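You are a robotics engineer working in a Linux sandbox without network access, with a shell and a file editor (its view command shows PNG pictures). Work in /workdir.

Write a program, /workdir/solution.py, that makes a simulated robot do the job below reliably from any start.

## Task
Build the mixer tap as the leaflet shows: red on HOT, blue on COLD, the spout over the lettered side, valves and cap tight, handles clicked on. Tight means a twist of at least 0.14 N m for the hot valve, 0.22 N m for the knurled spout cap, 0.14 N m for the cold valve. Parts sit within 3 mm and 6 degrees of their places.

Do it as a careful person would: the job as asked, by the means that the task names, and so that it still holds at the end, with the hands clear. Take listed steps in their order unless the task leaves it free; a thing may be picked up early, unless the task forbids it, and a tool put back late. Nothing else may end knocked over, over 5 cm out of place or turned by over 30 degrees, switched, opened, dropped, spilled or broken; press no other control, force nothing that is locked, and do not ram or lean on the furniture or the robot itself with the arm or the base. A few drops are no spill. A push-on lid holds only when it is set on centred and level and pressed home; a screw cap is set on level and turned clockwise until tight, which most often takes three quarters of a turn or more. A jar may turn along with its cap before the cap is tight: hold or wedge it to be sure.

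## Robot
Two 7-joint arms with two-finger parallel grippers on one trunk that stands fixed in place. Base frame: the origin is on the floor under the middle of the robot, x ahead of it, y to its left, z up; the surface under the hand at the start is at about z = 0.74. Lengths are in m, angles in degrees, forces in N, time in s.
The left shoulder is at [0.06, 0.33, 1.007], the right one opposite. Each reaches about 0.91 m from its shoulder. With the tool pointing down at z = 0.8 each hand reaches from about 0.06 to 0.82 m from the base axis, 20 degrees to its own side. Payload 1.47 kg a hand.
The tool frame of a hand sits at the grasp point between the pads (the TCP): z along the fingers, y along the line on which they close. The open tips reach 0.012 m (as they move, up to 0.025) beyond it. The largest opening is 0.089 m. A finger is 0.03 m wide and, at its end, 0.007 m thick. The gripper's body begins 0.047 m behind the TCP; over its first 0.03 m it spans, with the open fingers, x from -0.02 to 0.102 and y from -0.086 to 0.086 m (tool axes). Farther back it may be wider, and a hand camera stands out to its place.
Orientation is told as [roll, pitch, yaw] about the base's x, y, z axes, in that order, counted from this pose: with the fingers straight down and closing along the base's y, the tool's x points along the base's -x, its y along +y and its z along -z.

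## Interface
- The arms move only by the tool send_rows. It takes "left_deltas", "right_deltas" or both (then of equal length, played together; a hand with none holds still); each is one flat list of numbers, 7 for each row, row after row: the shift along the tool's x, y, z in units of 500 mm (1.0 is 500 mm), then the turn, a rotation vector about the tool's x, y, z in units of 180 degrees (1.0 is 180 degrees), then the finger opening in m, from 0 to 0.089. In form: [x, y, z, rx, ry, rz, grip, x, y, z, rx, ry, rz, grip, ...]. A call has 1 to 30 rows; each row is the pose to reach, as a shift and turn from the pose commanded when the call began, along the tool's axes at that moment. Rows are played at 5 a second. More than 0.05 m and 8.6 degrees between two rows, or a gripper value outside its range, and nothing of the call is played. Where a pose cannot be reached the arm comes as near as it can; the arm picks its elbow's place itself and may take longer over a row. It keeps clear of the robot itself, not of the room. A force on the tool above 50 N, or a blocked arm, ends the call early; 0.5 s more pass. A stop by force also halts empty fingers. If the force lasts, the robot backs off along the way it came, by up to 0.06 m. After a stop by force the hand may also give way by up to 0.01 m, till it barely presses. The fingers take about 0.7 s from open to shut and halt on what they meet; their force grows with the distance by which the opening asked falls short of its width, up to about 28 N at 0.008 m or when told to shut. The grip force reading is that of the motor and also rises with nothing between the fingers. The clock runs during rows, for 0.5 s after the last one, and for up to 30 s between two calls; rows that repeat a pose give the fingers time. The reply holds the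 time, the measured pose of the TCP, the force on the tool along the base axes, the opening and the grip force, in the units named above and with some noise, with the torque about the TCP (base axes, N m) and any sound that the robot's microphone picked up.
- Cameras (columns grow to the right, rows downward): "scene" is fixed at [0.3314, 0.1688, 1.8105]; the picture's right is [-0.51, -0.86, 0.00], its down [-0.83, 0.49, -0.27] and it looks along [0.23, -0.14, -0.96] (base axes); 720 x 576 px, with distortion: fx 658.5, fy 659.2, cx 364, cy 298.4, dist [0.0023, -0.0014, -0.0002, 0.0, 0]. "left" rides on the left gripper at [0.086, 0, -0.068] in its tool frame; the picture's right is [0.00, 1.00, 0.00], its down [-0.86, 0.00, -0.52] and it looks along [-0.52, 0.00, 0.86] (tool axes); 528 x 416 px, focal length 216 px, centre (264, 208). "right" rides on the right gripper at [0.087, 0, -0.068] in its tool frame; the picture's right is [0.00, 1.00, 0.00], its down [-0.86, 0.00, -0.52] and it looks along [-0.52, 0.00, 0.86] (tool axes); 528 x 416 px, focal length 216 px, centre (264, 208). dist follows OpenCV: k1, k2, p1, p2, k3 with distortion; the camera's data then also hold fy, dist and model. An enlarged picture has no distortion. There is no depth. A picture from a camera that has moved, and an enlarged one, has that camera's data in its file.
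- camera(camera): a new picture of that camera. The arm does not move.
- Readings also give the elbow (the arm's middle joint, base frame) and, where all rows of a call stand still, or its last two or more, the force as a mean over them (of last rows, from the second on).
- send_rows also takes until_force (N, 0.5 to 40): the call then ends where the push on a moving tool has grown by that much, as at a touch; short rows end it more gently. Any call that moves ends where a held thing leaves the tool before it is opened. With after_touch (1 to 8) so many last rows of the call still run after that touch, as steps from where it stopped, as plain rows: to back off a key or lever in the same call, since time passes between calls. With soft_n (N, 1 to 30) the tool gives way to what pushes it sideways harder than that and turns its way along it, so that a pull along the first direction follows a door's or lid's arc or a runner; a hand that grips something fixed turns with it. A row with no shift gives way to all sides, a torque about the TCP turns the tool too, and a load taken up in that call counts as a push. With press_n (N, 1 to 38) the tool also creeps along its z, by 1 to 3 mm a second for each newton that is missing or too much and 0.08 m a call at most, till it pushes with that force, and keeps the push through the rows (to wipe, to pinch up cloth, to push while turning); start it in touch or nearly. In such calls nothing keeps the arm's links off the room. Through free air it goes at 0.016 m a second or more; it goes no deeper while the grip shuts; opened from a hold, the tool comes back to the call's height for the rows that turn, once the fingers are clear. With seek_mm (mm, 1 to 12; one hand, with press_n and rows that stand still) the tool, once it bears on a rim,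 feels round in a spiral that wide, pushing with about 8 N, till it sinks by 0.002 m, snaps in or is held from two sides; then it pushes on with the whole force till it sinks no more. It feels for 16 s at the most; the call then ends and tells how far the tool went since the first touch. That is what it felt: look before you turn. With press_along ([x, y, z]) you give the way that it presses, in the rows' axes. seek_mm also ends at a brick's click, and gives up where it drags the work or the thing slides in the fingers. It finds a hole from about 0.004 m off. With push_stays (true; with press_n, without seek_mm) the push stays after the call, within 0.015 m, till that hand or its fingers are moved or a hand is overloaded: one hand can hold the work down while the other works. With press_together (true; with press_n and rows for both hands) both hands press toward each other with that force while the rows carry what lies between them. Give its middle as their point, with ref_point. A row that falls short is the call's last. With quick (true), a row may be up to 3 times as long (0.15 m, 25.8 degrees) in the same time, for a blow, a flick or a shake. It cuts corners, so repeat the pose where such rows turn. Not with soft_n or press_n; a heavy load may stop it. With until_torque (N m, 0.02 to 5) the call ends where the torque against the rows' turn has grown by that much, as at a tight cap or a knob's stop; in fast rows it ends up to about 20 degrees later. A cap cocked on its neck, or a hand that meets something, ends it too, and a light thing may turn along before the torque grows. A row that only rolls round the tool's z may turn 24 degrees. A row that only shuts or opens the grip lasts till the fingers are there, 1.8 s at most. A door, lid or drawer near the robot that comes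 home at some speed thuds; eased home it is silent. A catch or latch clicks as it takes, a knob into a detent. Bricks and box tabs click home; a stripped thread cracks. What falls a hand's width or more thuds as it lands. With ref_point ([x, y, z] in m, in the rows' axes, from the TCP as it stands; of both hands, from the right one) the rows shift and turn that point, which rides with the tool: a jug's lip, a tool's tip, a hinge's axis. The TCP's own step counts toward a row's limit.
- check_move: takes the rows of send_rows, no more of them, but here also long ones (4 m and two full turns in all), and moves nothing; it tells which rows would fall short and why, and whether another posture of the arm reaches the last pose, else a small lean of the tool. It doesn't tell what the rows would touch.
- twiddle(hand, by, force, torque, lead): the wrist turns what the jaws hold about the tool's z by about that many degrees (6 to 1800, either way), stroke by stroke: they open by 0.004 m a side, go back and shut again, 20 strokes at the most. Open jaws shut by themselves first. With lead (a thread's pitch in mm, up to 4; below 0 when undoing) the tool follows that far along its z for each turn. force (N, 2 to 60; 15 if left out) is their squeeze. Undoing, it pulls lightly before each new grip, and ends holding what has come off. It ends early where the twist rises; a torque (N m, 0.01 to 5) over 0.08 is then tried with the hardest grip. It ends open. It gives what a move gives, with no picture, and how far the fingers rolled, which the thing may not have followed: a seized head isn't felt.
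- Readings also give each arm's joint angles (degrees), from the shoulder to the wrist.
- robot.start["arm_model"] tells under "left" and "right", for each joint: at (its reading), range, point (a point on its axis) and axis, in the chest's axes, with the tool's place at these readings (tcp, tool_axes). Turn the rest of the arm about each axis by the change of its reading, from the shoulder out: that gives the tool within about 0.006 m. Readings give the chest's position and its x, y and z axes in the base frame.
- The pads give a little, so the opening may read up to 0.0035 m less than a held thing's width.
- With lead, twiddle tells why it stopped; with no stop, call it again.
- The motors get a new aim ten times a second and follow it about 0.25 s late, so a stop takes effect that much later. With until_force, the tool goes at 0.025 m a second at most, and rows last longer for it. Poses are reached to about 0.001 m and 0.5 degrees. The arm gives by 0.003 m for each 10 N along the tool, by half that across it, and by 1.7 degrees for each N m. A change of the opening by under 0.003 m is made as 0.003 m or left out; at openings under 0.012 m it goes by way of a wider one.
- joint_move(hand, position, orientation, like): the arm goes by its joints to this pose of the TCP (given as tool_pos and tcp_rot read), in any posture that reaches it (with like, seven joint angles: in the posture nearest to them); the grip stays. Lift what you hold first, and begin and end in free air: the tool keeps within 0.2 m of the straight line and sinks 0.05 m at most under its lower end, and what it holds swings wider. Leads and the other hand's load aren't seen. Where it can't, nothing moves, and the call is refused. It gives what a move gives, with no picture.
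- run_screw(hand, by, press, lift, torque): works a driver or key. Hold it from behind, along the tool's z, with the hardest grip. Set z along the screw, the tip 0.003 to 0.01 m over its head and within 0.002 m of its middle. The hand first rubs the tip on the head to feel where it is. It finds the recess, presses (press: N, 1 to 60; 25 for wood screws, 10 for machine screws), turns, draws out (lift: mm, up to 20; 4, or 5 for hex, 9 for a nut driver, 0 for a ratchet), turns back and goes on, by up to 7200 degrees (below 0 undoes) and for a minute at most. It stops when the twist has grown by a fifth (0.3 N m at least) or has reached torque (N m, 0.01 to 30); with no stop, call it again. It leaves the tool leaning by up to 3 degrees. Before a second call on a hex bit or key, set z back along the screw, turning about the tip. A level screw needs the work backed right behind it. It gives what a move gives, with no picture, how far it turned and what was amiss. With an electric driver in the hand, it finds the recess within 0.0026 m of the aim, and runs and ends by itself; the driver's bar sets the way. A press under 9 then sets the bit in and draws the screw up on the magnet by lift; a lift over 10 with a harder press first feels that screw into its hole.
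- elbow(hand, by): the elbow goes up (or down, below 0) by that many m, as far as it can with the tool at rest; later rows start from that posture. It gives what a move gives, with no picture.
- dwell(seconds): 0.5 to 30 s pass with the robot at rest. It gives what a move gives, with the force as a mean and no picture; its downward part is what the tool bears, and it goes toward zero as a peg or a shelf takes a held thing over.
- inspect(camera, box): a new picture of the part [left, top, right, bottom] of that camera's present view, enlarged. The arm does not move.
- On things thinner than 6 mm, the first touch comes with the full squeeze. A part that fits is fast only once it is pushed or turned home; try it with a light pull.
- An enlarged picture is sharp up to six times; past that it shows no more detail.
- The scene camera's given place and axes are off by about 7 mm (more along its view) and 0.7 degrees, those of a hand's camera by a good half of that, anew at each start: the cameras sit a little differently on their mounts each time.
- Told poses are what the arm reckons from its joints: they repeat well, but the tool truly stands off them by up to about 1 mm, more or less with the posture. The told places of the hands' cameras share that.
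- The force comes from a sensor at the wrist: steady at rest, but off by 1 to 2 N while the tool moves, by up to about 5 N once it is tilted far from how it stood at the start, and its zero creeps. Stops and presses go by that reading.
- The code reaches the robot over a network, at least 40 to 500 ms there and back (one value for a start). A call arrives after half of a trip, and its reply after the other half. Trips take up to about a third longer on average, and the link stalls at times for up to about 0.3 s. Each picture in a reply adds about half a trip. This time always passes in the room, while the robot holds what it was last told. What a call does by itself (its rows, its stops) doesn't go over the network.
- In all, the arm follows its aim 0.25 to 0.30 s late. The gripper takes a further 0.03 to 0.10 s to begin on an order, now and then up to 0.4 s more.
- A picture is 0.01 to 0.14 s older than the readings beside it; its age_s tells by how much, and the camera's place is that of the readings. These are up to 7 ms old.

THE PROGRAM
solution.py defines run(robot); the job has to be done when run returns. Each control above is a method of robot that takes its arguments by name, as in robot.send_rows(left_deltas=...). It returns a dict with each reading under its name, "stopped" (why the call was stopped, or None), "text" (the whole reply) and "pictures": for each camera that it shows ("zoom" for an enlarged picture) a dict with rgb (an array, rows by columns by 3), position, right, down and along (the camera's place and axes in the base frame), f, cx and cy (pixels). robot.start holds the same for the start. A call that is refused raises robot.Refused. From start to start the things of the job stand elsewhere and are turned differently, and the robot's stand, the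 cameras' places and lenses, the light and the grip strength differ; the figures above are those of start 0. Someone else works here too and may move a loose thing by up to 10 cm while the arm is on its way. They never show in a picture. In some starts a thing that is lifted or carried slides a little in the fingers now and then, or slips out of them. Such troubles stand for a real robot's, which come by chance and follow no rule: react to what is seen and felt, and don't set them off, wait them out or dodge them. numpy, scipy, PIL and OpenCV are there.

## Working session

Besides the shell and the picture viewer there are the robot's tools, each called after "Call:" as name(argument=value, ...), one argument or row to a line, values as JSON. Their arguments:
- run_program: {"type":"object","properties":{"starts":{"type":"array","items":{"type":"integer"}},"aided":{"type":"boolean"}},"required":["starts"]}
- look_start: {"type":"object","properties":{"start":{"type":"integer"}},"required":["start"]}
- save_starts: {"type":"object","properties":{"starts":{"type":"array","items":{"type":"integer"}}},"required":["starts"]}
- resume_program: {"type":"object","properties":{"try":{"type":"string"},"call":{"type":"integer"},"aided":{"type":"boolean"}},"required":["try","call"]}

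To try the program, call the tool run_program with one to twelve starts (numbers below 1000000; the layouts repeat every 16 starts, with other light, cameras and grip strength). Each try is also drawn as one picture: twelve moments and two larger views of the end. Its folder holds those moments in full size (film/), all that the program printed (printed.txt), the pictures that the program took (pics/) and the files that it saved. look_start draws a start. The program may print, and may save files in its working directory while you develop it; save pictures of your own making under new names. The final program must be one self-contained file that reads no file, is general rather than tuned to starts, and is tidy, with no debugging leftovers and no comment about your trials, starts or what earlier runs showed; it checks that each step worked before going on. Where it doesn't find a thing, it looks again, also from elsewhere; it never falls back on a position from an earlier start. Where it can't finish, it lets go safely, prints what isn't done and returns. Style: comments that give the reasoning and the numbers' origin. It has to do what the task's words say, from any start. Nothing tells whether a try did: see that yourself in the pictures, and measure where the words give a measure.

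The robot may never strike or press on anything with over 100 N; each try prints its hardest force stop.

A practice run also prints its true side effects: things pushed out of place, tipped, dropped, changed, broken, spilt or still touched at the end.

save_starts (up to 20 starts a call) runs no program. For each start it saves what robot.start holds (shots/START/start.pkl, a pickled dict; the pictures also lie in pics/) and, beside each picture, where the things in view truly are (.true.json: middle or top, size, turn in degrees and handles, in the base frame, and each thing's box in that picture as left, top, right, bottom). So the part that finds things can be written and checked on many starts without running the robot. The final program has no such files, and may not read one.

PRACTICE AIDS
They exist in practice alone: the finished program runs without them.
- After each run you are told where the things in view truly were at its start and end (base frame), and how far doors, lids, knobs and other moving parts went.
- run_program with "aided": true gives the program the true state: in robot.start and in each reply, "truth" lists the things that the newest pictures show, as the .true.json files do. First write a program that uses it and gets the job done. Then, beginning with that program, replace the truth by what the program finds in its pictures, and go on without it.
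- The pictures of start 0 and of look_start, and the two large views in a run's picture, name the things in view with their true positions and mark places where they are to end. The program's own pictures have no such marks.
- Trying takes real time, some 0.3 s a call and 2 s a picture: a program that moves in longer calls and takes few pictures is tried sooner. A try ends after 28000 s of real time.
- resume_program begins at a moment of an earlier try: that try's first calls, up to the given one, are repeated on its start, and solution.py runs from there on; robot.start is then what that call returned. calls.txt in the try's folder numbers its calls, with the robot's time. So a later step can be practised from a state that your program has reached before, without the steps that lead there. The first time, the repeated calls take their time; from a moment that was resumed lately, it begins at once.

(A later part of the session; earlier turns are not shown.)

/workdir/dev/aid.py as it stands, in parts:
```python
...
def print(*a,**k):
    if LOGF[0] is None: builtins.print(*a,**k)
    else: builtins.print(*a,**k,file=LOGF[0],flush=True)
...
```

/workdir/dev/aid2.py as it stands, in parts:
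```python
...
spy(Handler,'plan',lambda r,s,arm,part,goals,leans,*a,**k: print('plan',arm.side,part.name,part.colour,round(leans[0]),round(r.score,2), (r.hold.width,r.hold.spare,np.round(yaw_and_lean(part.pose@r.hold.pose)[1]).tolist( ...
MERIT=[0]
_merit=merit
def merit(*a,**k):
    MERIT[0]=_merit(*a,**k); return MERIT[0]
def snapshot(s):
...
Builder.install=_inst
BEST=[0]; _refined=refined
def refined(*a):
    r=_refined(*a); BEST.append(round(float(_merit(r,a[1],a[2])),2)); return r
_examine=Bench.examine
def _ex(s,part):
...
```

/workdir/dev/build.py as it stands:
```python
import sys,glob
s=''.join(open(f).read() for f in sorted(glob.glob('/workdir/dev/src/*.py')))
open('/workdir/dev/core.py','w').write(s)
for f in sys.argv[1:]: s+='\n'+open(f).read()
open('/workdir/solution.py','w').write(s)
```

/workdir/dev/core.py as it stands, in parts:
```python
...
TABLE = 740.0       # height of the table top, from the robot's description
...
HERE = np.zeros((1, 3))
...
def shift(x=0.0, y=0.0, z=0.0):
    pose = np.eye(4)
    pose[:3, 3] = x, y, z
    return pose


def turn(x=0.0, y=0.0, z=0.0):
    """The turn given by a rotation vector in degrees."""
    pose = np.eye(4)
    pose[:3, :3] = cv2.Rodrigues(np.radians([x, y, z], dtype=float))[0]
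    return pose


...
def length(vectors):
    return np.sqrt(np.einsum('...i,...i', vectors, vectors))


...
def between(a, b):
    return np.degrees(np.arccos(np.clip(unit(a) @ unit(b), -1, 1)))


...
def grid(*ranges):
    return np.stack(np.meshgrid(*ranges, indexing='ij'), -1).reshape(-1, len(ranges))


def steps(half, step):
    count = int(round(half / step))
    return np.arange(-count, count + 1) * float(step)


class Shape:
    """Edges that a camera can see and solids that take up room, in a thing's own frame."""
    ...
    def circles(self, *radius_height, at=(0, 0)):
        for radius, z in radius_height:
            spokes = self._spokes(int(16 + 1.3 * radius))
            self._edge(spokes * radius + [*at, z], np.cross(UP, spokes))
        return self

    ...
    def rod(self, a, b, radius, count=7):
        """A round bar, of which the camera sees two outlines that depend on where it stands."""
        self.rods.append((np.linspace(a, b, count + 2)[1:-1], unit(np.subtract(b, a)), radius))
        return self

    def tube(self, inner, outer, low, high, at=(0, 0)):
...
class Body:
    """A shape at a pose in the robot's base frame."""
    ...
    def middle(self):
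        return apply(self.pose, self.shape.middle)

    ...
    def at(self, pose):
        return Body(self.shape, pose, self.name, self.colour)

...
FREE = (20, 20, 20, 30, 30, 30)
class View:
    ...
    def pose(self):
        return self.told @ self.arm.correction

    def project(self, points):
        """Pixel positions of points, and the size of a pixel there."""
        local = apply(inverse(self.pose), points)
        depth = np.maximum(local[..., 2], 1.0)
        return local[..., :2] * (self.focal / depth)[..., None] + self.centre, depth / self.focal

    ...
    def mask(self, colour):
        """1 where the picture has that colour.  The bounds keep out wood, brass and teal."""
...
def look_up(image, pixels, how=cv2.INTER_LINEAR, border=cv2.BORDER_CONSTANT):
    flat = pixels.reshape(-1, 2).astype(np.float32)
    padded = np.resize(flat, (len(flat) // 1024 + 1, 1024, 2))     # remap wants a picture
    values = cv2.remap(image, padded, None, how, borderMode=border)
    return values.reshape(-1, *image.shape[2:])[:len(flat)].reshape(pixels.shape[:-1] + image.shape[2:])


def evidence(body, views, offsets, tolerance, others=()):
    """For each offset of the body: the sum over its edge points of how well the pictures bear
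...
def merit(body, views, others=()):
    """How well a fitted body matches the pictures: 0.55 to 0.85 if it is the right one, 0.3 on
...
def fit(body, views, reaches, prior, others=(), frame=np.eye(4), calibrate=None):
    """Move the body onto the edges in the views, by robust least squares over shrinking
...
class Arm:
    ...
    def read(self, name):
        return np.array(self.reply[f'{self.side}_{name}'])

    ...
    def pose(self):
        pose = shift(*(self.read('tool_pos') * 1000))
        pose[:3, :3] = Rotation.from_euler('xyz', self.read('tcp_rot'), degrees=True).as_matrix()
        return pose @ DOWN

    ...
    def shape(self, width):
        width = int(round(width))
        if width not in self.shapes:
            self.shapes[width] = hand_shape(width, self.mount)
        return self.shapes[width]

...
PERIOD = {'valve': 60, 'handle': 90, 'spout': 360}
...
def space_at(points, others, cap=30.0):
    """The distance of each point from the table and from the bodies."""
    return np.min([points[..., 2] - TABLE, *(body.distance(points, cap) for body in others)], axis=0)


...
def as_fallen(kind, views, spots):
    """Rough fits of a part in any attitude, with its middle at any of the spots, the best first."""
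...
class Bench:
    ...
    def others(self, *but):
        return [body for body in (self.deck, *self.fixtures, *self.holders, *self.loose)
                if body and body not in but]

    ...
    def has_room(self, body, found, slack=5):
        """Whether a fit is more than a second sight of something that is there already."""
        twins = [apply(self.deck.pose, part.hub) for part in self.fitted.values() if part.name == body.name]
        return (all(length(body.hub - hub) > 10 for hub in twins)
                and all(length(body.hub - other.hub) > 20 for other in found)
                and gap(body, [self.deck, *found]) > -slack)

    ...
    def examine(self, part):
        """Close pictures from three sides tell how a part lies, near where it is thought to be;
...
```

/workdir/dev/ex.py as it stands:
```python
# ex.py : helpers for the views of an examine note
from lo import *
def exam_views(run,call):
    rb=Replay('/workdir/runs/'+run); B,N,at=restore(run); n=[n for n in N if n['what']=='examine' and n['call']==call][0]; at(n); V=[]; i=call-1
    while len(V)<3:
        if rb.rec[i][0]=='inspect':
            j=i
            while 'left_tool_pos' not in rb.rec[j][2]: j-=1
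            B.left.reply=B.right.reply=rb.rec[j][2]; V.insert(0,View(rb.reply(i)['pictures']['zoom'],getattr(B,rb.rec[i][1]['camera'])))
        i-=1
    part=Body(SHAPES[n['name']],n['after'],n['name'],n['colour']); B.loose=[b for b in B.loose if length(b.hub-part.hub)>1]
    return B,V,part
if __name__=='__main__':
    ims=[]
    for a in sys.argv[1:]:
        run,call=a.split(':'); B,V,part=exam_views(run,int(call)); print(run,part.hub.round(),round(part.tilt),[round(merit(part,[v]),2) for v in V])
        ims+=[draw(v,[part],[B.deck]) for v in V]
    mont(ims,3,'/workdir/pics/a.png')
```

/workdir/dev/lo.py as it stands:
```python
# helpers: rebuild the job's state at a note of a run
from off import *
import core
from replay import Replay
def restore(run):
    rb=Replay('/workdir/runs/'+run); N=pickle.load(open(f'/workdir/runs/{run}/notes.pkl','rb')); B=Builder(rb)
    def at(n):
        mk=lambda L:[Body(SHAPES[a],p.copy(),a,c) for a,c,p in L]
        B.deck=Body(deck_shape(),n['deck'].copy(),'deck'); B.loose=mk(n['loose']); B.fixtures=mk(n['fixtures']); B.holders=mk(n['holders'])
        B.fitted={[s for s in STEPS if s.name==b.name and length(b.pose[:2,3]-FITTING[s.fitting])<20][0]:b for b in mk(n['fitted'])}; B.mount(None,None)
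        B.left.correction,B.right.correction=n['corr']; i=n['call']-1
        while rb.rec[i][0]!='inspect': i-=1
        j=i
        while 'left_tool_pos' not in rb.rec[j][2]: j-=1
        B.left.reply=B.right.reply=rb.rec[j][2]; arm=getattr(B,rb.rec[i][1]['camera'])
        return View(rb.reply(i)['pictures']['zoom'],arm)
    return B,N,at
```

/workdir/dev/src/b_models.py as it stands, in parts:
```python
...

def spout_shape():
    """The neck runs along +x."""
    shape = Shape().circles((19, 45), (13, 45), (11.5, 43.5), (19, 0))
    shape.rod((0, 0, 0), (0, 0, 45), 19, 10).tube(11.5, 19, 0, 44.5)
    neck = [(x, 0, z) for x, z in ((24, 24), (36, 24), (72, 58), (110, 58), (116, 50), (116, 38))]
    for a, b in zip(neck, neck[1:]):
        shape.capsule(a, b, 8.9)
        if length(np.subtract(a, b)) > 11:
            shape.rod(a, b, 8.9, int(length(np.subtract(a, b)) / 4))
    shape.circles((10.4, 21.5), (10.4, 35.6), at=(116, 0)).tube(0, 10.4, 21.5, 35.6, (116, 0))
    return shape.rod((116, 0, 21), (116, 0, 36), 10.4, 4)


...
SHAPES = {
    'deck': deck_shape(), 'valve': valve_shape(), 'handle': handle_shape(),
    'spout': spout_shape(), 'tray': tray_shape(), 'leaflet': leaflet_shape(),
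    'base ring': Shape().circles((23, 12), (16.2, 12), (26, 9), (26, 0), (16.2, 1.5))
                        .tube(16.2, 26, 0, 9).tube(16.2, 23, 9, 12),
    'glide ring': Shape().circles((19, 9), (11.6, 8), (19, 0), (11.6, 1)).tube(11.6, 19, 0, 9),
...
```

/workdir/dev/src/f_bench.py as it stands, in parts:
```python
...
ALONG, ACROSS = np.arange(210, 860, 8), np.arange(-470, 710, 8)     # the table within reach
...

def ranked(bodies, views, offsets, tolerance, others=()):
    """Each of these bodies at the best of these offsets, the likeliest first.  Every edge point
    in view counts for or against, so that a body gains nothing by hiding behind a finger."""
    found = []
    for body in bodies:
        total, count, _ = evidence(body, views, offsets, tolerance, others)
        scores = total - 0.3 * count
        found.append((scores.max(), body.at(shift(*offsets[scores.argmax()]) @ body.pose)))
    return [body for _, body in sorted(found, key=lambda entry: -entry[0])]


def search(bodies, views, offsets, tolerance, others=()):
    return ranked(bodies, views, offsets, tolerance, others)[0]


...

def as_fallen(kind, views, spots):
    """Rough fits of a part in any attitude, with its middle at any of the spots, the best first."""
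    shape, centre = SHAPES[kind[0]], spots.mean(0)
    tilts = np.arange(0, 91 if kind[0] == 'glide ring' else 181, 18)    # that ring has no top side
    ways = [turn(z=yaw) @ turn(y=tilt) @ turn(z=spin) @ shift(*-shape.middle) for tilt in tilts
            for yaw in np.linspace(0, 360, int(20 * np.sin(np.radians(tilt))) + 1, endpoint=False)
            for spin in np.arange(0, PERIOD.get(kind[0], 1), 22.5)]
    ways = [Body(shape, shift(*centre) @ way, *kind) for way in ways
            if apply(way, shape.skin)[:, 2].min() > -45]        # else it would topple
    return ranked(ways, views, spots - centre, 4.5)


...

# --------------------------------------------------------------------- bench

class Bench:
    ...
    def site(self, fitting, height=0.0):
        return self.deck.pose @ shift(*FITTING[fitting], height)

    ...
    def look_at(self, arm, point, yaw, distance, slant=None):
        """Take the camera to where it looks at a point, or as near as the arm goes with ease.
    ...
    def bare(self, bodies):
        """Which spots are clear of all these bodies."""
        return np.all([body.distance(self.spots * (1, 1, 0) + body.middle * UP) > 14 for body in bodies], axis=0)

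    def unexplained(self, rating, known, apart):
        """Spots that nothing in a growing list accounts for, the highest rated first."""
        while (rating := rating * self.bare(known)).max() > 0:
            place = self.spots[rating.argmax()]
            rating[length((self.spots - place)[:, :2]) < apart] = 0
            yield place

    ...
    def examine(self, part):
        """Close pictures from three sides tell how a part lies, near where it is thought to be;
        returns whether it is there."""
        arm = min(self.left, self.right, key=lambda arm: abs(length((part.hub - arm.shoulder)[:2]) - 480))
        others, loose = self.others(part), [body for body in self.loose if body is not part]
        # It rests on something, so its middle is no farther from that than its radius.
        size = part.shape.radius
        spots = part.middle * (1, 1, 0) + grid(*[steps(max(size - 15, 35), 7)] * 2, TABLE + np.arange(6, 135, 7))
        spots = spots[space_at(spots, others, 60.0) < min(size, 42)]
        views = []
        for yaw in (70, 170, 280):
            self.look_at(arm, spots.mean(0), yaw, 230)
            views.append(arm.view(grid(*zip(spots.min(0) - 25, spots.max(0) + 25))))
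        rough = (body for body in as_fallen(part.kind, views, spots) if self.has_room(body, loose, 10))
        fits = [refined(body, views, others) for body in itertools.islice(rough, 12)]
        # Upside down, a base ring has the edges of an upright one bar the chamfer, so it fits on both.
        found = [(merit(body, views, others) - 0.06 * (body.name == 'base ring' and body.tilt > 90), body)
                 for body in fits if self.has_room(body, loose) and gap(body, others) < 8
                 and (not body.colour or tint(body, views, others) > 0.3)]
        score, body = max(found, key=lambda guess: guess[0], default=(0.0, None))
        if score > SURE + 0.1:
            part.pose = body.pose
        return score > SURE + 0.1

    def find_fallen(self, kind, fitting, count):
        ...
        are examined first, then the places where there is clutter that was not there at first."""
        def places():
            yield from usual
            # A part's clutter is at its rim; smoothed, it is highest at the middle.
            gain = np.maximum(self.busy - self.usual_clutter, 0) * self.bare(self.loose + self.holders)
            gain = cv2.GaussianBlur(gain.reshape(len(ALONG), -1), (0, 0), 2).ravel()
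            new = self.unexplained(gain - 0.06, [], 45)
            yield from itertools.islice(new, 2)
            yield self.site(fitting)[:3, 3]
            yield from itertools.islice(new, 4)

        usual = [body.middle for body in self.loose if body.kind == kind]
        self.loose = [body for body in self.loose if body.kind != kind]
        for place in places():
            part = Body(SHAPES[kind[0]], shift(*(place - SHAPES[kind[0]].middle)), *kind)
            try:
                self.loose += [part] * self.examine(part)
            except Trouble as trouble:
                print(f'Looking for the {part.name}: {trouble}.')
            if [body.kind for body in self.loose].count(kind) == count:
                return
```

```bash
cd /workdir/dev; cat > t11.py <<'EOF'
# t11.py RUN:call ... : examine again on recorded views, from a place that is off
from ex import *
rng=np.random.default_rng(1)
for a in sys.argv[1:]:
    run,call=a.split(':'); run='019_start'+run; B,V,true=exam_views(run,int(call)); q=iter(V)
    B.look_at=lambda *a:None; B.left.view=B.right.view=lambda *a:next(q)
    part=Body(true.shape,shift(*(true.middle+np.r_[rng.uniform(-18,18,2),0]-true.shape.middle)),*true.kind); t=time.time()
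    ok=B.examine(part)
    print(a,true.name,ok,(part.middle-true.middle).round(1) if ok else '',round(part.tilt),round(true.tilt),round(merit(part,V,B.others()),2),f'{time.time()-t:.0f}s',flush=True)
EOF
(python3 t11.py 65:573 68:592 68:574 64:604 64:596 65:496 67:539 64:147 66:205 69:143 70:146 66:857 69:696 68:649 68:859 > /tmp/a.txt 2>&1 & python3 t11.py 64:802 70:1082 64:688 66:685 64:243 66:465 68:356 68:195 68:244 68:326 > /tmp/b.txt 2>&1; wait); cat /tmp/a.txt /tmp/b.txt | cut -c1-150
```

```text
65:573 shroud True [ 1.4 -2.6  0.1] 90 90 0.57 9s
68:592 shroud False  0 90 0.07 8s
68:574 shroud True [ 0.1  0.  -0.1] 90 90 0.61 13s
64:604 shroud True [ 0.1 -0.1 -0.1] 89 89 0.63 9s
64:596 shroud False  0 162 0.11 17s
65:496 shroud True [0.  0.  0.1] 180 180 0.76 10s
67:539 shroud True [-0.  0.  0.] 26 26 0.65 17s
64:147 base ring True [-0. -0.  0.] 17 17 0.77 13s
66:205 base ring True [-0.  0. -0.] 23 23 0.74 13s
69:143 base ring False  0 17 0.12 14s
70:146 base ring True [0. 0. 0.] 46 46 0.7 15s
66:857 cap True [-0.  0. -0.] 0 0 0.75 5s
69:696 glide ring True [ 0. -0.  0.] 0 0 0.96 7s
68:649 shroud False  0 155 0.29 18s
68:859 shroud False  0 0 0.08 15s
64:802 handle False  0 54 0.1 47s
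70:1082 handle False  0 171 0.13 31s
64:688 handle False  0 16 0.1 30s
66:685 handle True [ 0. -0.  0.] 54 54 0.68 21s
64:243 valve True [ 0.  0. -0.] 90 90 0.79 19s
66:465 valve True [ 0. -0.  0.] 90 90 0.8 30s
68:356 valve False  0 19 0.06 35s
68:195 valve False  0 163 0.17 34s
68:244 valve False  0 20 0.04 35s
68:326 valve False  0 50 0.06 36s
```

```bash
cd /workdir/dev; cat > t12.py <<'EOF'
from ex import *
import core
def diff(a,b):
    return length(a.middle-b.middle),between(a.pose[:3,2],b.pose[:3,2])
for a in sys.argv[1:]:
    run,call=a.split(':'); run='019_start'+run; B,V,true=exam_views(run,int(call)); others=B.others(); size=true.shape.radius; out=a+' '+true.name
    for step,tol in ((7,4.5),(7,3.5),(5,3.5),(5,2.5)):
        spots=(true.middle+(step*.37,step*1.4,0))*(1,1,0)+grid(*[steps(35,step)]*2,TABLE+np.arange(6,135,step)); spots=spots[space_at(spots,others,60.)<min(size,42)]
        _r=core.ranked; core.ranked=lambda w,v,o,t,*x:_r(w,v,o,tol); t=time.time(); R=as_fallen(true.kind,V,spots); core.ranked=_r; t=time.time()-t
        R=[b for b in R if B.has_room(b,B.loose,10)]
        good=[i for i,b in enumerate(R) if diff(b,true)[0]<8 and diff(b,true)[1]<22]; near=[i for i,b in enumerate(R) if diff(b,true)[0]<8]
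        out+=f' | {step},{tol}: {good[:2]} {near[:1]} {t:.0f}s'
    print(out,flush=True)
EOF
(python3 t12.py 68:592 69:143 64:688 68:356 > /tmp/a.txt 2>&1 & python3 t12.py 64:802 70:1082 66:685 > /tmp/b.txt 2>&1; wait); cat /tmp/a.txt /tmp/b.txt | cut -c1-190
```

```text
68:592 shroud | 7,4.5: [39, 81] [1] 3s | 7,3.5: [33, 36] [1] 3s | 5,3.5: [18, 36] [1] 6s | 5,2.5: [16, 29] [0] 6s
69:143 base ring | 7,4.5: [9, 17] [0] 4s | 7,3.5: [4, 9] [0] 4s | 5,3.5: [4, 6] [0] 11s | 5,2.5: [1, 4] [0] 10s
64:688 handle | 7,4.5: [] [] 17s | 7,3.5: [] [134] 17s | 5,3.5: [1] [1] 39s | 5,2.5: [0, 1] [0] 35s
68:356 valve | 7,4.5: [] [46] 27s | 7,3.5: [] [73] 27s | 5,3.5: [10, 16] [10] 71s | 5,2.5: [4, 8] [1] 71s
64:802 handle | 7,4.5: [] [] 45s | 7,3.5: [] [] 43s | 5,3.5: [] [] 105s | 5,2.5: [] [] 108s
70:1082 handle | 7,4.5: [] [] 24s | 7,3.5: [] [] 24s | 5,3.5: [3, 27] [3] 51s | 5,2.5: [0, 1] [0] 49s
66:685 handle | 7,4.5: [0, 1] [0] 11s | 7,3.5: [0, 1] [0] 12s | 5,3.5: [0, 1] [0] 27s | 5,2.5: [0, 1] [0] 28s
```

```bash
cd /workdir/dev; cat > t12.py <<'EOF'
from ex import *
import core
def diff(a,b):
    return length(a.middle-b.middle),between(a.pose[:3,2],b.pose[:3,2])
for a in sys.argv[1:]:
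    run,call=a.split(':'); run='019_start'+run; B,V,true=exam_views(run,int(call)); others=B.others(); size=true.shape.radius; out=a+' '+true.name
    if a in ('65:573','68:592'): true=fit(true,V,(4,3,2,1.5,1),(20,20,.02,1,1,20)); out+=f' {merit(true,V):.2f}'
    for tol in (2.5,1.8):
        spots=true.middle+(4.6,-1.7,1.5)+grid(*[steps(7,3.5)]*3)
        _r=core.ranked; core.ranked=lambda w,v,o,t,*x:(w,o); W,O=as_fallen(true.kind,V,spots); core.ranked=_r; t=time.time()
        E=[evidence(b,V,O,tol) for b in W]; t=time.time()-t; out+=f' | {tol} {t:.0f}s'
        for f in (lambda t,c:t-.3*c,lambda t,c:(t-.2*c)/np.sqrt(c+1),lambda t,c:t/(c+10)):
            S=[f(e[0],e[1]) for e in E]; R=[W[i].at(shift(*O[S[i].argmax()])@W[i].pose) for i in np.argsort([-s.max() for s in S])]
            out+=' '+str([i for i,b in enumerate(R) if diff(b,true)[0]<8 and diff(b,true)[1]<20][:2]).replace(' ','')
    print(out,flush=True)
EOF
(python3 t12.py 68:592 65:573 64:604 68:574 65:496 67:539 69:143 64:147 70:146 64:688 > /tmp/a.txt 2>&1 & python3 t12.py 64:802 70:1082 66:685 68:356 66:465 66:205 > /tmp/b.txt 2>&1; wait); cat /tmp/a.txt /tmp/b.txt | cut -c1-190
```

```text
68:592 shroud 0.61 | 2.5 1s [5,23] [5,23] [5,23] | 1.8 1s [5,19] [5,19] [5,19]
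65:573 shroud 0.57 | 2.5 1s [0,9] [0,10] [0,9] | 1.8 1s [0,12] [0,13] [0,13]
64:604 shroud | 2.5 1s [0,2] [0,3] [0,2] | 1.8 1s [1,3] [1,3] [0,3]
68:574 shroud | 2.5 1s [1,2] [1,2] [0,2] | 1.8 1s [1,2] [1,2] [1,2]
65:496 shroud | 2.5 1s [0,1] [0,1] [0,1] | 1.8 1s [0,1] [0,1] [0,1]
67:539 shroud | 2.5 1s [0,1] [0,1] [0,1] | 1.8 1s [0,1] [0,1] [0,1]
69:143 base ring | 2.5 1s [0,2] [0,2] [1,6] | 1.8 1s [0,2] [0,2] [1,5]
64:147 base ring | 2.5 1s [0,1] [0,1] [0,1] | 1.8 1s [0,1] [0,1] [0,1]
70:146 base ring | 2.5 1s [0,2] [0,2] [0,2] | 1.8 1s [0,1] [0,1] [0,1]
64:688 handle | 2.5 5s [0,2] [0,2] [0,2] | 1.8 5s [0,1] [0,1] [0,1]
64:802 handle | 2.5 5s [0,1] [0,1] [0,1] | 1.8 5s [0,1] [0,1] [0,1]
70:1082 handle | 2.5 5s [0,2] [0,2] [0,2] | 1.8 5s [0,3] [0,3] [0,3]
66:685 handle | 2.5 5s [0,1] [0,1] [0,1] | 1.8 5s [0,1] [0,1] [0,1]
68:356 valve | 2.5 3s [0,2] [1,3] [1,2] | 1.8 3s [0,1] [0,2] [0,1]
66:465 valve | 2.5 3s [0,1] [0,1] [0,1] | 1.8 3s [0,1] [0,1] [0,1]
66:205 base ring | 2.5 1s [0,1] [0,1] [0,1] | 1.8 1s [0,1] [0,1] [0,1]
```

```bash
cd /workdir/dev; python3 - <<'EOF'
p='src/f_bench.py'; s=open(p).read()
old=s[s.index("def as_fallen("):s.index("# --------------------------------------------------------------------- bench")]
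new='''def as_fallen(kind, views, spots, others):
    """Rough fits of a part in any attitude, with its hub at any of the spots.  A coarse search, by
    colour if it has one, gives four places, and a fine search the eight best attitudes at each."""
    name, colour = kind
    shape, centre = SHAPES['barrel' if name == 'spout' else name], spots.mean(0)
    tilts = np.arange(0, 91 if name == 'glide ring' else 181, 18)    # that ring has no top side
    ways = [turn(z=yaw) @ turn(y=tilt) @ turn(z=spin) @ shift(*-shape.middle) for tilt in tilts
            for yaw in np.linspace(0, 360, int(20 * np.sin(np.radians(tilt))) + 1, endpoint=False)
            for spin in np.arange(0, PERIOD[name] if colour else 1, 22.5)]
    if colour:
        patches = (cv2.GaussianBlur(np.float32(view.mask(colour)), (0, 0), 8 / view.project(centre)[1])
                   for view in views)
        scores = sum(look_up(patch, view.project(spots)[0]) for patch, view in zip(patches, views))
    else:
        scores = np.max([votes(Body(shape, shift(*centre) @ way), views, spots - centre, 4.5)
                         for way in ways], axis=0)
    for _ in range(4):
        spot = spots[scores.argmax()]
        scores[length(spots - spot) < 15] = -np.inf
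        bodies = [Body(shape, shift(*spot) @ way, *kind) for way in ways]
        for body in ranked(bodies, views, grid(*[steps(7, 3.5)] * 3), 2.5)[:8]:
            if name == 'spout':
                # The barrel is found first, then the way that the neck points.
                pose = fit(body, views, (4, 3, 2, 1.5), FREE, others).pose
                bodies = [Body(SHAPES[name], pose @ turn(z=spin), *kind) for spin in range(0, 360, 8)]
                body = search(bodies, views, HERE, 3.5, others)
            yield body


'''
s=s.replace(old,new)
old=s[s.index("def ranked("):s.index("def search(")]
new='''def votes(body, views, offsets, tolerance, others=()):
    """Every edge point in view counts for or against, so a body gains nothing by being hidden."""
    total, count, _ = evidence(body, views, offsets, tolerance, others)
    return total - 0.3 * count


def ranked(bodies, views, offsets, tolerance, others=()):
    """Each of these bodies at the best of these offsets, the likeliest first."""
    found = []
    for body in bodies:
        scores = votes(body, views, offsets, tolerance, others)
        found.append((scores.max(), body.at(shift(*offsets[scores.argmax()]) @ body.pose)))
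    return [body for _, body in sorted(found, key=lambda entry: -entry[0])]


'''
s=s.replace(old,new)
old=s[s.index("        # It rests on something, so its middle"):s.index("        # Upside down, a base ring")]
new='''        # It rests on something, so its hub is no farther from that than its radius.
        size, heights = part.shape.radius, TABLE + np.arange(6, 135, 7)
        spots = part.middle * (1, 1, 0) + grid(*[steps(max(size, 35), 7)] * 2, heights)
        spots = spots[space_at(spots, others, 60.0) < min(size, 42)]
        views = []
        for yaw in (70, 170, 280):
            self.look_at(arm, spots.mean(0), yaw, 230)
            views.append(arm.view(grid(*zip(spots.min(0) - 25, spots.max(0) + 25))))
        fits = [fit(fit(body, views, (5, 4, 3), FREE, others), views, (2, 1.5, 1.2), FREE, others)
                for body in (part, *as_fallen(part.kind, views, spots, others)) if self.has_room(body, loose, 10)]
'''
s=s.replace(old,new)
old=s[s.index("        def places():"):]
new='''        def places():
            # A part's clutter is at its rim; smoothed, it is highest at the middle.
            gain = np.maximum(self.busy - self.usual_clutter, 0) * self.bare(self.loose + self.holders)
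            gain = cv2.GaussianBlur(gain.reshape(len(ALONG), -1), (0, 0), 2).ravel()
            new = self.unexplained(gain - 0.06, [], 45)
            yield from itertools.islice(new, 2)
            yield self.site(fitting)[:3, 3]
            yield from itertools.islice(new, 4)

        shape, usual = SHAPES[kind[0]], [body for body in self.loose if body.kind == kind]
        self.loose = [body for body in self.loose if body.kind != kind]
        for part in itertools.chain(usual, (Body(shape, shift(*(place - shape.middle * (1, 1, 0))), *kind)
                                            for place in places())):
            try:
                if self.examine(part):
                    self.loose.append(part)
            except Trouble as trouble:
                print(f'Looking for the {part.name}: {trouble}.')
            if [body.kind for body in self.loose].count(kind) == count:
                return
'''
s=s.replace(old,new); open(p,'w').write(s)
p='src/b_models.py'; s=open(p).read()
s=s.replace('''def spout_shape():
    """The neck runs along +x."""
    shape = Shape().circles((19, 45), (13, 45), (11.5, 43.5), (19, 0))
    shape.rod((0, 0, 0), (0, 0, 45), 19, 10).tube(11.5, 19, 0, 44.5)
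''','''def barrel_shape():
    shape = Shape().circles((19, 45), (13, 45), (11.5, 43.5), (19, 0))
    return shape.rod((0, 0, 0), (0, 0, 45), 19, 10).tube(11.5, 19, 0, 44.5)


def spout_shape():
    """The neck runs along +x."""
    shape = barrel_shape()
''').replace("    'spout': spout_shape(), 'tray'","    'spout': spout_shape(), 'barrel': barrel_shape(), 'tray'")
open(p,'w').write(s)
p='aid2.py'; s=open(p).read()
s=s.replace('''BEST=[0]; _refined=refined
def refined(*a):
    r=_refined(*a); BEST.append(round(float(_merit(r,a[1],a[2])),2)); return r
''','')
s=s.replace("MERIT[0]=_merit(*a,**k); return MERIT[0]","MERIT[0]=_merit(*a,**k); BEST.append(round(float(MERIT[0]),2)); return MERIT[0]").replace("MERIT=[0]","MERIT=[0]; BEST=[]")
open(p,'w').write(s)
EOF
cd ..; python3 dev/build.py; cd dev
(python3 t11.py 65:573 68:592 68:574 64:604 64:596 65:496 67:539 64:147 66:205 69:143 70:146 66:857 69:696 68:649 68:859 > /tmp/a.txt 2>&1 & python3 t11.py 64:802 70:1082 64:688 66:685 64:243 66:465 68:356 68:195 68:244 68:326 > /tmp/b.txt 2>&1; wait); cat /tmp/a.txt /tmp/b.txt | cut -c1-150
```

```text
65:573 shroud True [ 1.4 -2.5 -0. ] 90 90 0.57 8s
68:592 shroud True [-1.3 -1.5  0.2] 90 90 0.61 8s
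68:574 shroud True [ 0.1  0.  -0.1] 90 90 0.62 14s
64:604 shroud True [ 0.  -0.  -0.1] 89 89 0.63 8s
64:596 shroud False  0 162 0.11 12s
65:496 shroud True [0.  0.  0.1] 180 180 0.75 11s
67:539 shroud False  0 26 0.09 14s
64:147 base ring True [ 0.  0. -0.] 17 17 0.77 12s
66:205 base ring False  0 23 0.17 14s
69:143 base ring False  0 17 0.12 14s
70:146 base ring True [0. 0. 0.] 46 46 0.7 15s
66:857 cap True [ 0.  0. -0.] 0 0 0.75 6s
69:696 glide ring True [ 0. -0.  0.] 0 0 0.96 4s
68:649 shroud False  0 155 0.29 14s
68:859 shroud False  0 0 0.08 13s
64:802 handle True [ 0. -0. -0.] 54 54 0.61 25s
70:1082 handle True [-0.  0.  0.] 171 171 0.7 25s
64:688 handle True [-0.  0. -0.] 16 16 0.69 25s
66:685 handle True [ 0. -0. -0.] 54 54 0.68 26s
64:243 valve True [-0. -0. -0.] 90 90 0.79 20s
66:465 valve True [-0. -0. -0.] 90 90 0.81 20s
68:356 valve True [0. 0. 0.] 19 19 0.63 19s
68:195 valve True [-2.1 -0.4  7.2] 19 163 0.7 20s
68:244 valve True [  4.7  -7.1 -14.5] 19 20 0.65 20s
68:326 valve True [  1.4 -10.1  -3.8] 19 50 0.67 20s
```

```bash
cd /workdir; ls; ls dev dev/src; wc -l dev/src/*.py; ls runs | tail -20
```

```text
dev
pics
runs
shots
show_truth.py
solution.py
start0
dev:
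aid.py
aid2.py
ba.py
build.py
calls.py
cmd.py
core.py
d1.py
d2.py
d3.py
d4.py
d5.py
dry.py
dry2.py
dryall.sh
e1.py
e2.py
ex.py
lay0.pkl
lay2.pkl
lay3.pkl
lay5.pkl
lib0.py
lo.py
meas.py
meas2.py
mont.py
off.py
pv.py
replay.py
rg.py
shapefit.py
shapefit2.py
sn.py
src
src_old1
src_old2
src_old3
src_old4
sv.py
t1.py
t10.py
t11.py
t12.py
t2.py
t3.py
t4.py
t5.py
t6.py
t7.py
t8.py
t9.py
top.py
tr.py
tw.py
v.pkl
v2.pkl
x1.py
x2.py
x3.py
x4.py
x5.py
x6.py
xl.npy

dev/src:
a_geometry.py
b_models.py
c_vision.py
d_arm.py
e_plan.py
f_bench.py
g_job.py
h_steps.py
  252 dev/src/a_geometry.py
  119 dev/src/b_models.py
  239 dev/src/c_vision.py
  187 dev/src/d_arm.py
  130 dev/src/e_plan.py
  416 dev/src/f_bench.py
  229 dev/src/g_job.py
  385 dev/src/h_steps.py
 1957 total
017_start42
017_start44
017_start45
017_start47
018_start50
018_start52
018_start53
018_start55
018_start56
018_start57
018_start59
018_start62
019_start64
019_start65
019_start66
019_start67
019_start68
019_start69
019_start70
019_start71
```

```bash
cd /workdir; cat dev/src/a_geometry.py dev/src/b_models.py
```

```text
"""Build the mixer tap as its leaflet shows.

Every thing on the table has a small measured model: edges for the cameras and
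solids for clearance.  The hand cameras are calibrated on the deck, each part is
found by fitting its edges, and it is looked at again before it is gripped, in
the fingers, and after it is let go.  Lengths are in mm and angles in degrees;
metres appear only in the calls to the robot.  Poses are 4 x 4 matrices.
"""
import itertools
from functools import cached_property, lru_cache

import cv2
import numpy as np
from scipy.spatial.transform import Rotation

TABLE = 740.0       # height of the table top, from the robot's description
UP = np.array([0.0, 0.0, 1.0])
HERE = np.zeros((1, 3))


class Trouble(Exception):
    """A step went wrong in a way that a fresh look and a new attempt may mend."""


# ------------------------------------------------------------------ geometry

def shift(x=0.0, y=0.0, z=0.0):
    pose = np.eye(4)
    pose[:3, 3] = x, y, z
    return pose


def turn(x=0.0, y=0.0, z=0.0):
    """The turn given by a rotation vector in degrees."""
    pose = np.eye(4)
    pose[:3, :3] = cv2.Rodrigues(np.radians([x, y, z], dtype=float))[0]
    return pose


def turn_of(pose):
    return Rotation.from_matrix(pose[:3, :3]).as_rotvec(degrees=True)


def inverse(pose):
    return shift(*(-pose[:3, 3] @ pose[:3, :3])) @ axes_of(pose).T


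def axes_of(pose):
    axes = np.eye(4)
    axes[:3, :3] = pose[:3, :3]
    return axes


def apply(pose, points):
    return np.asarray(points, float) @ pose[:3, :3].T + pose[:3, 3]


def length(vectors):
    return np.sqrt(np.einsum('...i,...i', vectors, vectors))


def unit(vectors):
    vectors = np.asarray(vectors, float)
    return vectors / np.maximum(length(vectors), 1e-9)[..., None]


def bearing(vector):
    return np.degrees(np.arctan2(vector[1], vector[0]))


def between(a, b):
    return np.degrees(np.arccos(np.clip(unit(a) @ unit(b), -1, 1)))


def wrapped(angle, period=360.0):
    return (angle + period / 2) % period - period / 2


def swing(a, b):
    """The shortest turn that takes direction a to direction b."""
    return turn(*(unit(np.cross(a, b)) * between(a, b)))


def frame_of(y, z):
    """Axes with y along a direction, and z as near to another as may be."""
    x, axes = unit(np.cross(y, z)), np.eye(4)
    axes[:3, :3] = np.c_[x, unit(y), np.cross(x, unit(y))]
    return axes


def grid(*ranges):
    return np.stack(np.meshgrid(*ranges, indexing='ij'), -1).reshape(-1, len(ranges))


def steps(half, step):
    count = int(round(half / step))
    return np.arange(-count, count + 1) * float(step)


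class Shape:
    """Edges that a camera can see and solids that take up room, in a thing's own frame."""

    def __init__(self):
        self.points, self.tangents = np.zeros((0, 3)), np.zeros((0, 3))
        self.rods, self.balls, self.solids = [], [], []
        self.skin = np.zeros((0, 3))        # points on the solids, for clearance tests

    def _edge(self, points, tangents):
        self.points = np.vstack([self.points, points])
        self.tangents = np.vstack([self.tangents, np.broadcast_to(tangents, points.shape)])

    def _solid(self, distance, skin):
        self.solids.append(distance)
        self.skin = np.vstack([self.skin, skin])
        self.middle = (self.skin.min(0) + self.skin.max(0)) / 2
        self.radius = length(self.skin - self.middle).max()

    @staticmethod
    def _spokes(count):
        angle = np.arange(count) * 2 * np.pi / count
        return np.c_[np.cos(angle), np.sin(angle), np.zeros(count)]

    def circles(self, *radius_height, at=(0, 0)):
        for radius, z in radius_height:
            spokes = self._spokes(int(16 + 1.3 * radius))
            self._edge(spokes * radius + [*at, z], np.cross(UP, spokes))
        return self

    def line(self, a, b, count):
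        # The ends are left out, because corners are rounded.
        a, b = np.array(a, float), np.array(b, float)
        self._edge(np.linspace(a, b, count + 2)[1:-1], unit(b - a))
        return self

    def polygon(self, corners, count):
        for a, b in zip(corners, np.roll(corners, 1, axis=0)):
            self.line(a, b, count)
        return self

    def rod(self, a, b, radius, count=7):
        """A round bar, of which the camera sees two outlines that depend on where it stands."""
        self.rods.append((np.linspace(a, b, count + 2)[1:-1], unit(np.subtract(b, a)), radius))
        return self

    def tube(self, inner, outer, low, high, at=(0, 0)):
        def distance(p):
            r = np.hypot(p[..., 0] - at[0], p[..., 1] - at[1])
            radial = np.maximum(r - outer, inner - r) if inner else r - outer
            axial = np.maximum(p[..., 2] - high, low - p[..., 2])
            return (np.hypot(np.maximum(radial, 0), np.maximum(axial, 0))
                    + np.minimum(np.maximum(radial, axial), 0))
        levels = np.linspace(low, high, int((high - low) / 12) + 2)
        self._solid(distance, np.vstack([self._spokes(18) * outer + [*at, z] for z in levels]))
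        return self

    def box(self, low, high, pose=np.eye(4), pitch=12):
        low, high = np.minimum(low, high), np.maximum(low, high)
        back = inverse(pose)

        def distance(p):
            out = np.abs(apply(back, p) - (low + high) / 2) - (high - low) / 2
            return length(np.maximum(out, 0)) + np.minimum(out.max(-1), 0)
        lattice = grid(*[np.linspace(a, b, int((b - a) / pitch) + 2) for a, b in zip(low, high)])
        self._solid(distance, apply(pose, lattice[((lattice == low) | (lattice == high)).any(1)]))
        return self

    def capsule(self, a, b, radius):
        a, b = np.array(a, float), np.array(b, float)

        def distance(p):
            along = np.clip((p - a) @ (b - a) / max((b - a) @ (b - a), 1e-9), 0, 1)
            return length(p - a - along[..., None] * (b - a)) - radius
        core = np.linspace(a, b, int(length(b - a) / 12) + 1 + bool((a != b).any()))
        rays = unit([r for r in grid(*[(-1, 0, 1)] * 3) if 0 < np.abs(r).sum() < 3])
        self._solid(distance, (core[:, None] + rays * radius).reshape(-1, 3))
        return self

    def add(self, other, pose):
        """Take in another shape that sits at a pose on this one."""
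        back = inverse(pose)
        self._edge(apply(pose, other.points), other.tangents @ pose[:3, :3].T)
        self.rods += [(apply(pose, core), pose[:3, :3] @ axis, r) for core, axis, r in other.rods]
        self.balls += [(apply(pose, centre), r) for centre, r in other.balls]
        self._solid(lambda p: other.distance(apply(back, p)), apply(pose, other.skin))
        return self

    def distance(self, points):
        return np.min([solid(points) for solid in self.solids], axis=0)

    def outline(self, eye):
        """Edge points and their tangents as seen from `eye`, hidden ones included."""
        points, tangents = [self.points], [self.tangents]
        for core, axis, radius in self.rods:
            out = eye - core[0] - axis * ((eye - core[0]) @ axis)
            ratio = min(radius / max(length(out), 1e-6), 1.0)
            for side in (-1, 1):
                across = side * np.cross(axis, unit(out)) * np.sqrt(1 - ratio ** 2)
                points.append(core + radius * (unit(out) * ratio + across))
                tangents.append(np.tile(axis, (len(core), 1)))
        for centre, radius in self.balls:
            spokes = apply(swing(UP, eye - centre), self._spokes(14))
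            points.append(centre + spokes * radius)
            tangents.append(np.cross(unit(eye - centre), spokes))
        return np.vstack(points), np.vstack(tangents)


class Body:
    """A shape at a pose in the robot's base frame."""

    def __init__(self, shape, pose, name='', colour=None):
        self.shape, self.pose, self.name, self.colour = shape, pose, name, colour
        self.kind = name, colour

    @property
    def middle(self):
        return apply(self.pose, self.shape.middle)

    @property
    def hub(self):
        """The point of its axis that is half way up."""
        return apply(self.pose, self.shape.middle * UP)

    @property
    def tilt(self):
        return between(self.pose[:3, 2], UP)

    def at(self, pose):
        return Body(self.shape, pose, self.name, self.colour)

    def skin(self):
        return apply(self.pose, self.shape.skin)

    def distance(self, points, cap=30.0):
        """Signed distance of the points from this body, counted up to `cap`."""
        local = apply(inverse(self.pose), points)
        near = ((local > self.shape.skin.min(0) - cap)
                & (local < self.shape.skin.max(0) + cap)).all(-1)
        result = np.full(near.shape, cap)
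        if near.any():
            result[near] = np.minimum(self.shape.distance(local[near]), cap)
        return result


def gap(body, others):
    """The least distance from a body to the table and to the other bodies."""
    skin = body.skin()
    least = skin[:, 2].min() - TABLE
    for other in others:
        if length(other.middle - body.middle) < other.shape.radius + body.shape.radius + 30:
            least = min(least, other.distance(skin).min())
    return least


# -------------------------------------------------------------------- models
# All sizes were measured on enlarged pictures of the parts.  A part's origin is the
# middle of its foot and its z is its axis; the deck's x runs from HOT to COLD and
# its lettered side is towards -y.

FITTING = {'red': (-88.0, 15.0), 'blue': (88.0, 15.0), 'post': (0.0, 15.0)}
LABEL = {'red': np.array([-88.0, -38.0, 33.7]), 'blue': np.array([88.0, -38.0, 33.7])}
FLOORS = {'tray': (150, 140, 4), 'deck': (125, 60, 33)}     # half length, half width, height


def rectangle(middle, half_x, half_y):
    return np.array([[-1, -1, 0], [1, -1, 0], [1, 1, 0], [-1, 1, 0]]) * [half_x, half_y, 0] + middle


def deck_shape():
    shape = Shape().box((-125, -60, 0), FLOORS['deck'], pitch=20)
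    for colour in LABEL:
        at = FITTING[colour]
        shape.polygon(rectangle(LABEL[colour], 22.2, 11.05), 14)
        shape.circles((14, 58), (12, 58), (10.75, 56.7), (15.5, 56.5), (15.5, 33), at=at)
        shape.rod((*at, 33), (*at, 56), 15.5)
        shape.tube(10.75, 15.5, 30, 56.5, at).tube(12, 14, 50, 58, at)
    at = FITTING['post']
    shape.circles((6.5, 108), (8, 95), (11, 92.7), (11, 41), (20, 41), (22, 39), at=at)
    shape.rod((*at, 41), (*at, 92), 11, 12).rod((*at, 95), (*at, 106), 8, 4)
    return shape.tube(0, 21, 33, 41, at).tube(0, 11, 41, 93, at).tube(0, 7.7, 93, 107, at)


def valve_shape():
    shape = Shape().circles((8.8, 0), (3, 56))
    shape.rod((0, 0, 2), (0, 0, 16), 10.1).rod((0, 0, 34), (0, 0, 55), 4, 9)
    corners = np.array([apply(turn(z=60 * k), (0, 15.0, 0)) for k in range(6)])
    shape.polygon(corners + 16 * UP, 6).polygon(corners + 33 * UP, 6)
    for corner in corners:
        shape.line(corner + 16 * UP, corner + 33 * UP, 8)
    for k in range(3):      # three crossed slabs make the hexagon, 26 across its flats
        shape.box((-13, -7.5, 16), (13, 7.5, 33.5), turn(z=60 * k))
    return shape.tube(0, 9.7, 0.5, 16).tube(0, 4, 33, 55.5)


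def handle_shape():
    shape = Shape().circles((9, 28), (10.9, 0)).rod((0, 0, 0), (0, 0, 16), 10.9, 5)
    for k in range(4):
        root, neck, ball = (apply(turn(z=90 * k), (r, 0, 18.2)) for r in (10.5, 17.5, 22.6))
        shape.rod(root, neck, 4.2, 3).capsule(root, neck, 4.2).capsule(ball, ball, 5.85)
        shape.balls.append((ball, 5.85))
    return shape.tube(0, 10.9, 0, 26).tube(0, 9, 26, 28)


def barrel_shape():
    shape = Shape().circles((19, 45), (13, 45), (11.5, 43.5), (19, 0))
    return shape.rod((0, 0, 0), (0, 0, 45), 19, 10).tube(11.5, 19, 0, 44.5)


def spout_shape():
    """The neck runs along +x."""
    shape = barrel_shape()
    neck = [(x, 0, z) for x, z in ((24, 24), (36, 24), (72, 58), (110, 58), (116, 50), (116, 38))]
    for a, b in zip(neck, neck[1:]):
        shape.capsule(a, b, 8.9)
        if length(np.subtract(a, b)) > 11:
            shape.rod(a, b, 8.9, int(length(np.subtract(a, b)) / 4))
    shape.circles((10.4, 21.5), (10.4, 35.6), at=(116, 0)).tube(0, 10.4, 21.5, 35.6, (116, 0))
    return shape.rod((116, 0, 21), (116, 0, 36), 10.4, 4)


def tray_shape():
    shape = Shape().box((-150, -140, 0), FLOORS['tray'], pitch=100)
    for side in (-1, 1):
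        shape.box((side * 150, -140, 0), (side * 145, 140, 14), pitch=100)
        shape.box((-150, side * 140, 0), (150, side * 135, 14), pitch=100)
    return shape.polygon(rectangle((0, 0, 14), 149, 139), 24)


def leaflet_shape():
    """An A3 card on a stand that leans back along +x from its lower edge."""
    lean = shift(z=6) @ turn(y=30)
    shape = Shape().box((0, -210, -6), (4, 210, 297), lean, pitch=100)
    corners = [(0, -210, 0), (0, 210, 0), (0, 210, 297), (0, -210, 297)]
    return shape.polygon(apply(lean, corners), 30)


SHAPES = {
    'deck': deck_shape(), 'valve': valve_shape(), 'handle': handle_shape(),
    'spout': spout_shape(), 'barrel': barrel_shape(), 'tray': tray_shape(), 'leaflet': leaflet_shape(),
    'base ring': Shape().circles((23, 12), (16.2, 12), (26, 9), (26, 0), (16.2, 1.5))
                        .tube(16.2, 26, 0, 9).tube(16.2, 23, 9, 12),
    'glide ring': Shape().circles((19, 9), (11.6, 8), (19, 0), (11.6, 1)).tube(11.6, 19, 0, 9),
    'shroud': Shape().circles((5.1, 36), (19, 34.2), (20.5, 0), (17.6, 0))
                     .rod((0, 0, 0), (0, 0, 30), 20.5, 9).tube(17.6, 20.5, 0, 4)
                     .tube(0, 20.5, 4, 31).tube(5.1, 19, 31, 34.2).tube(5.1, 8, 34, 36),
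    'cap': Shape().circles((19, 16.8), (19, 0)).rod((0, 0, 1), (0, 0, 16), 19, 6)
                  .tube(0, 18.8, 0, 16.8).tube(0, 12, 16, 20.5).tube(0, 4, 20, 23),
    'collar': Shape().circles((15, 9.8), (10.9, 8.8), (15, 0)).tube(10.9, 15, 0, 9.8),
    'peg': Shape().tube(0, 9, 0, 21),
}


def tip_reach(width):
    """How far the finger tips stand beyond the tool point.  The fingers swing on links of
    55 mm, which gives the 12 mm (open) to 25 mm of the robot's description."""
    return np.sqrt(55 ** 2 - (width / 2 - 9) ** 2) - 30


def hand_shape(width, camera):
    """The gripper at an opening, with its camera (a pose in the tool's frame) and the wrist."""
    shape, half, tip = Shape(), width / 2, tip_reach(width)
    for side in (-1, 1):
        shape.box((-15, side * half, tip - 46), (15, side * (half + 7), tip), pitch=4)
        shape.box((-9, side * (half + 7), tip - 46), (9, side * (half + 14), tip - 7), pitch=7)
        shape.box((-14, side * half, tip - 62), (14, side * (half + 20), tip - 40), pitch=9)
        shape.box((-8, side * half, -90), (8, side * (half + 42), tip - 58))
    shape.box((-22, -52, -85), (22, 52, -47), pitch=9)
    shape.box((-38, -55, -160), (38, 55, -85), pitch=20)
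    shape.box((-60, -18, -128), (-30, 18, -76))
    shape.box((-17, -17, -26), (17, 17, 12), camera, pitch=9)
    return shape.tube(0, 48, -300, -160)
```

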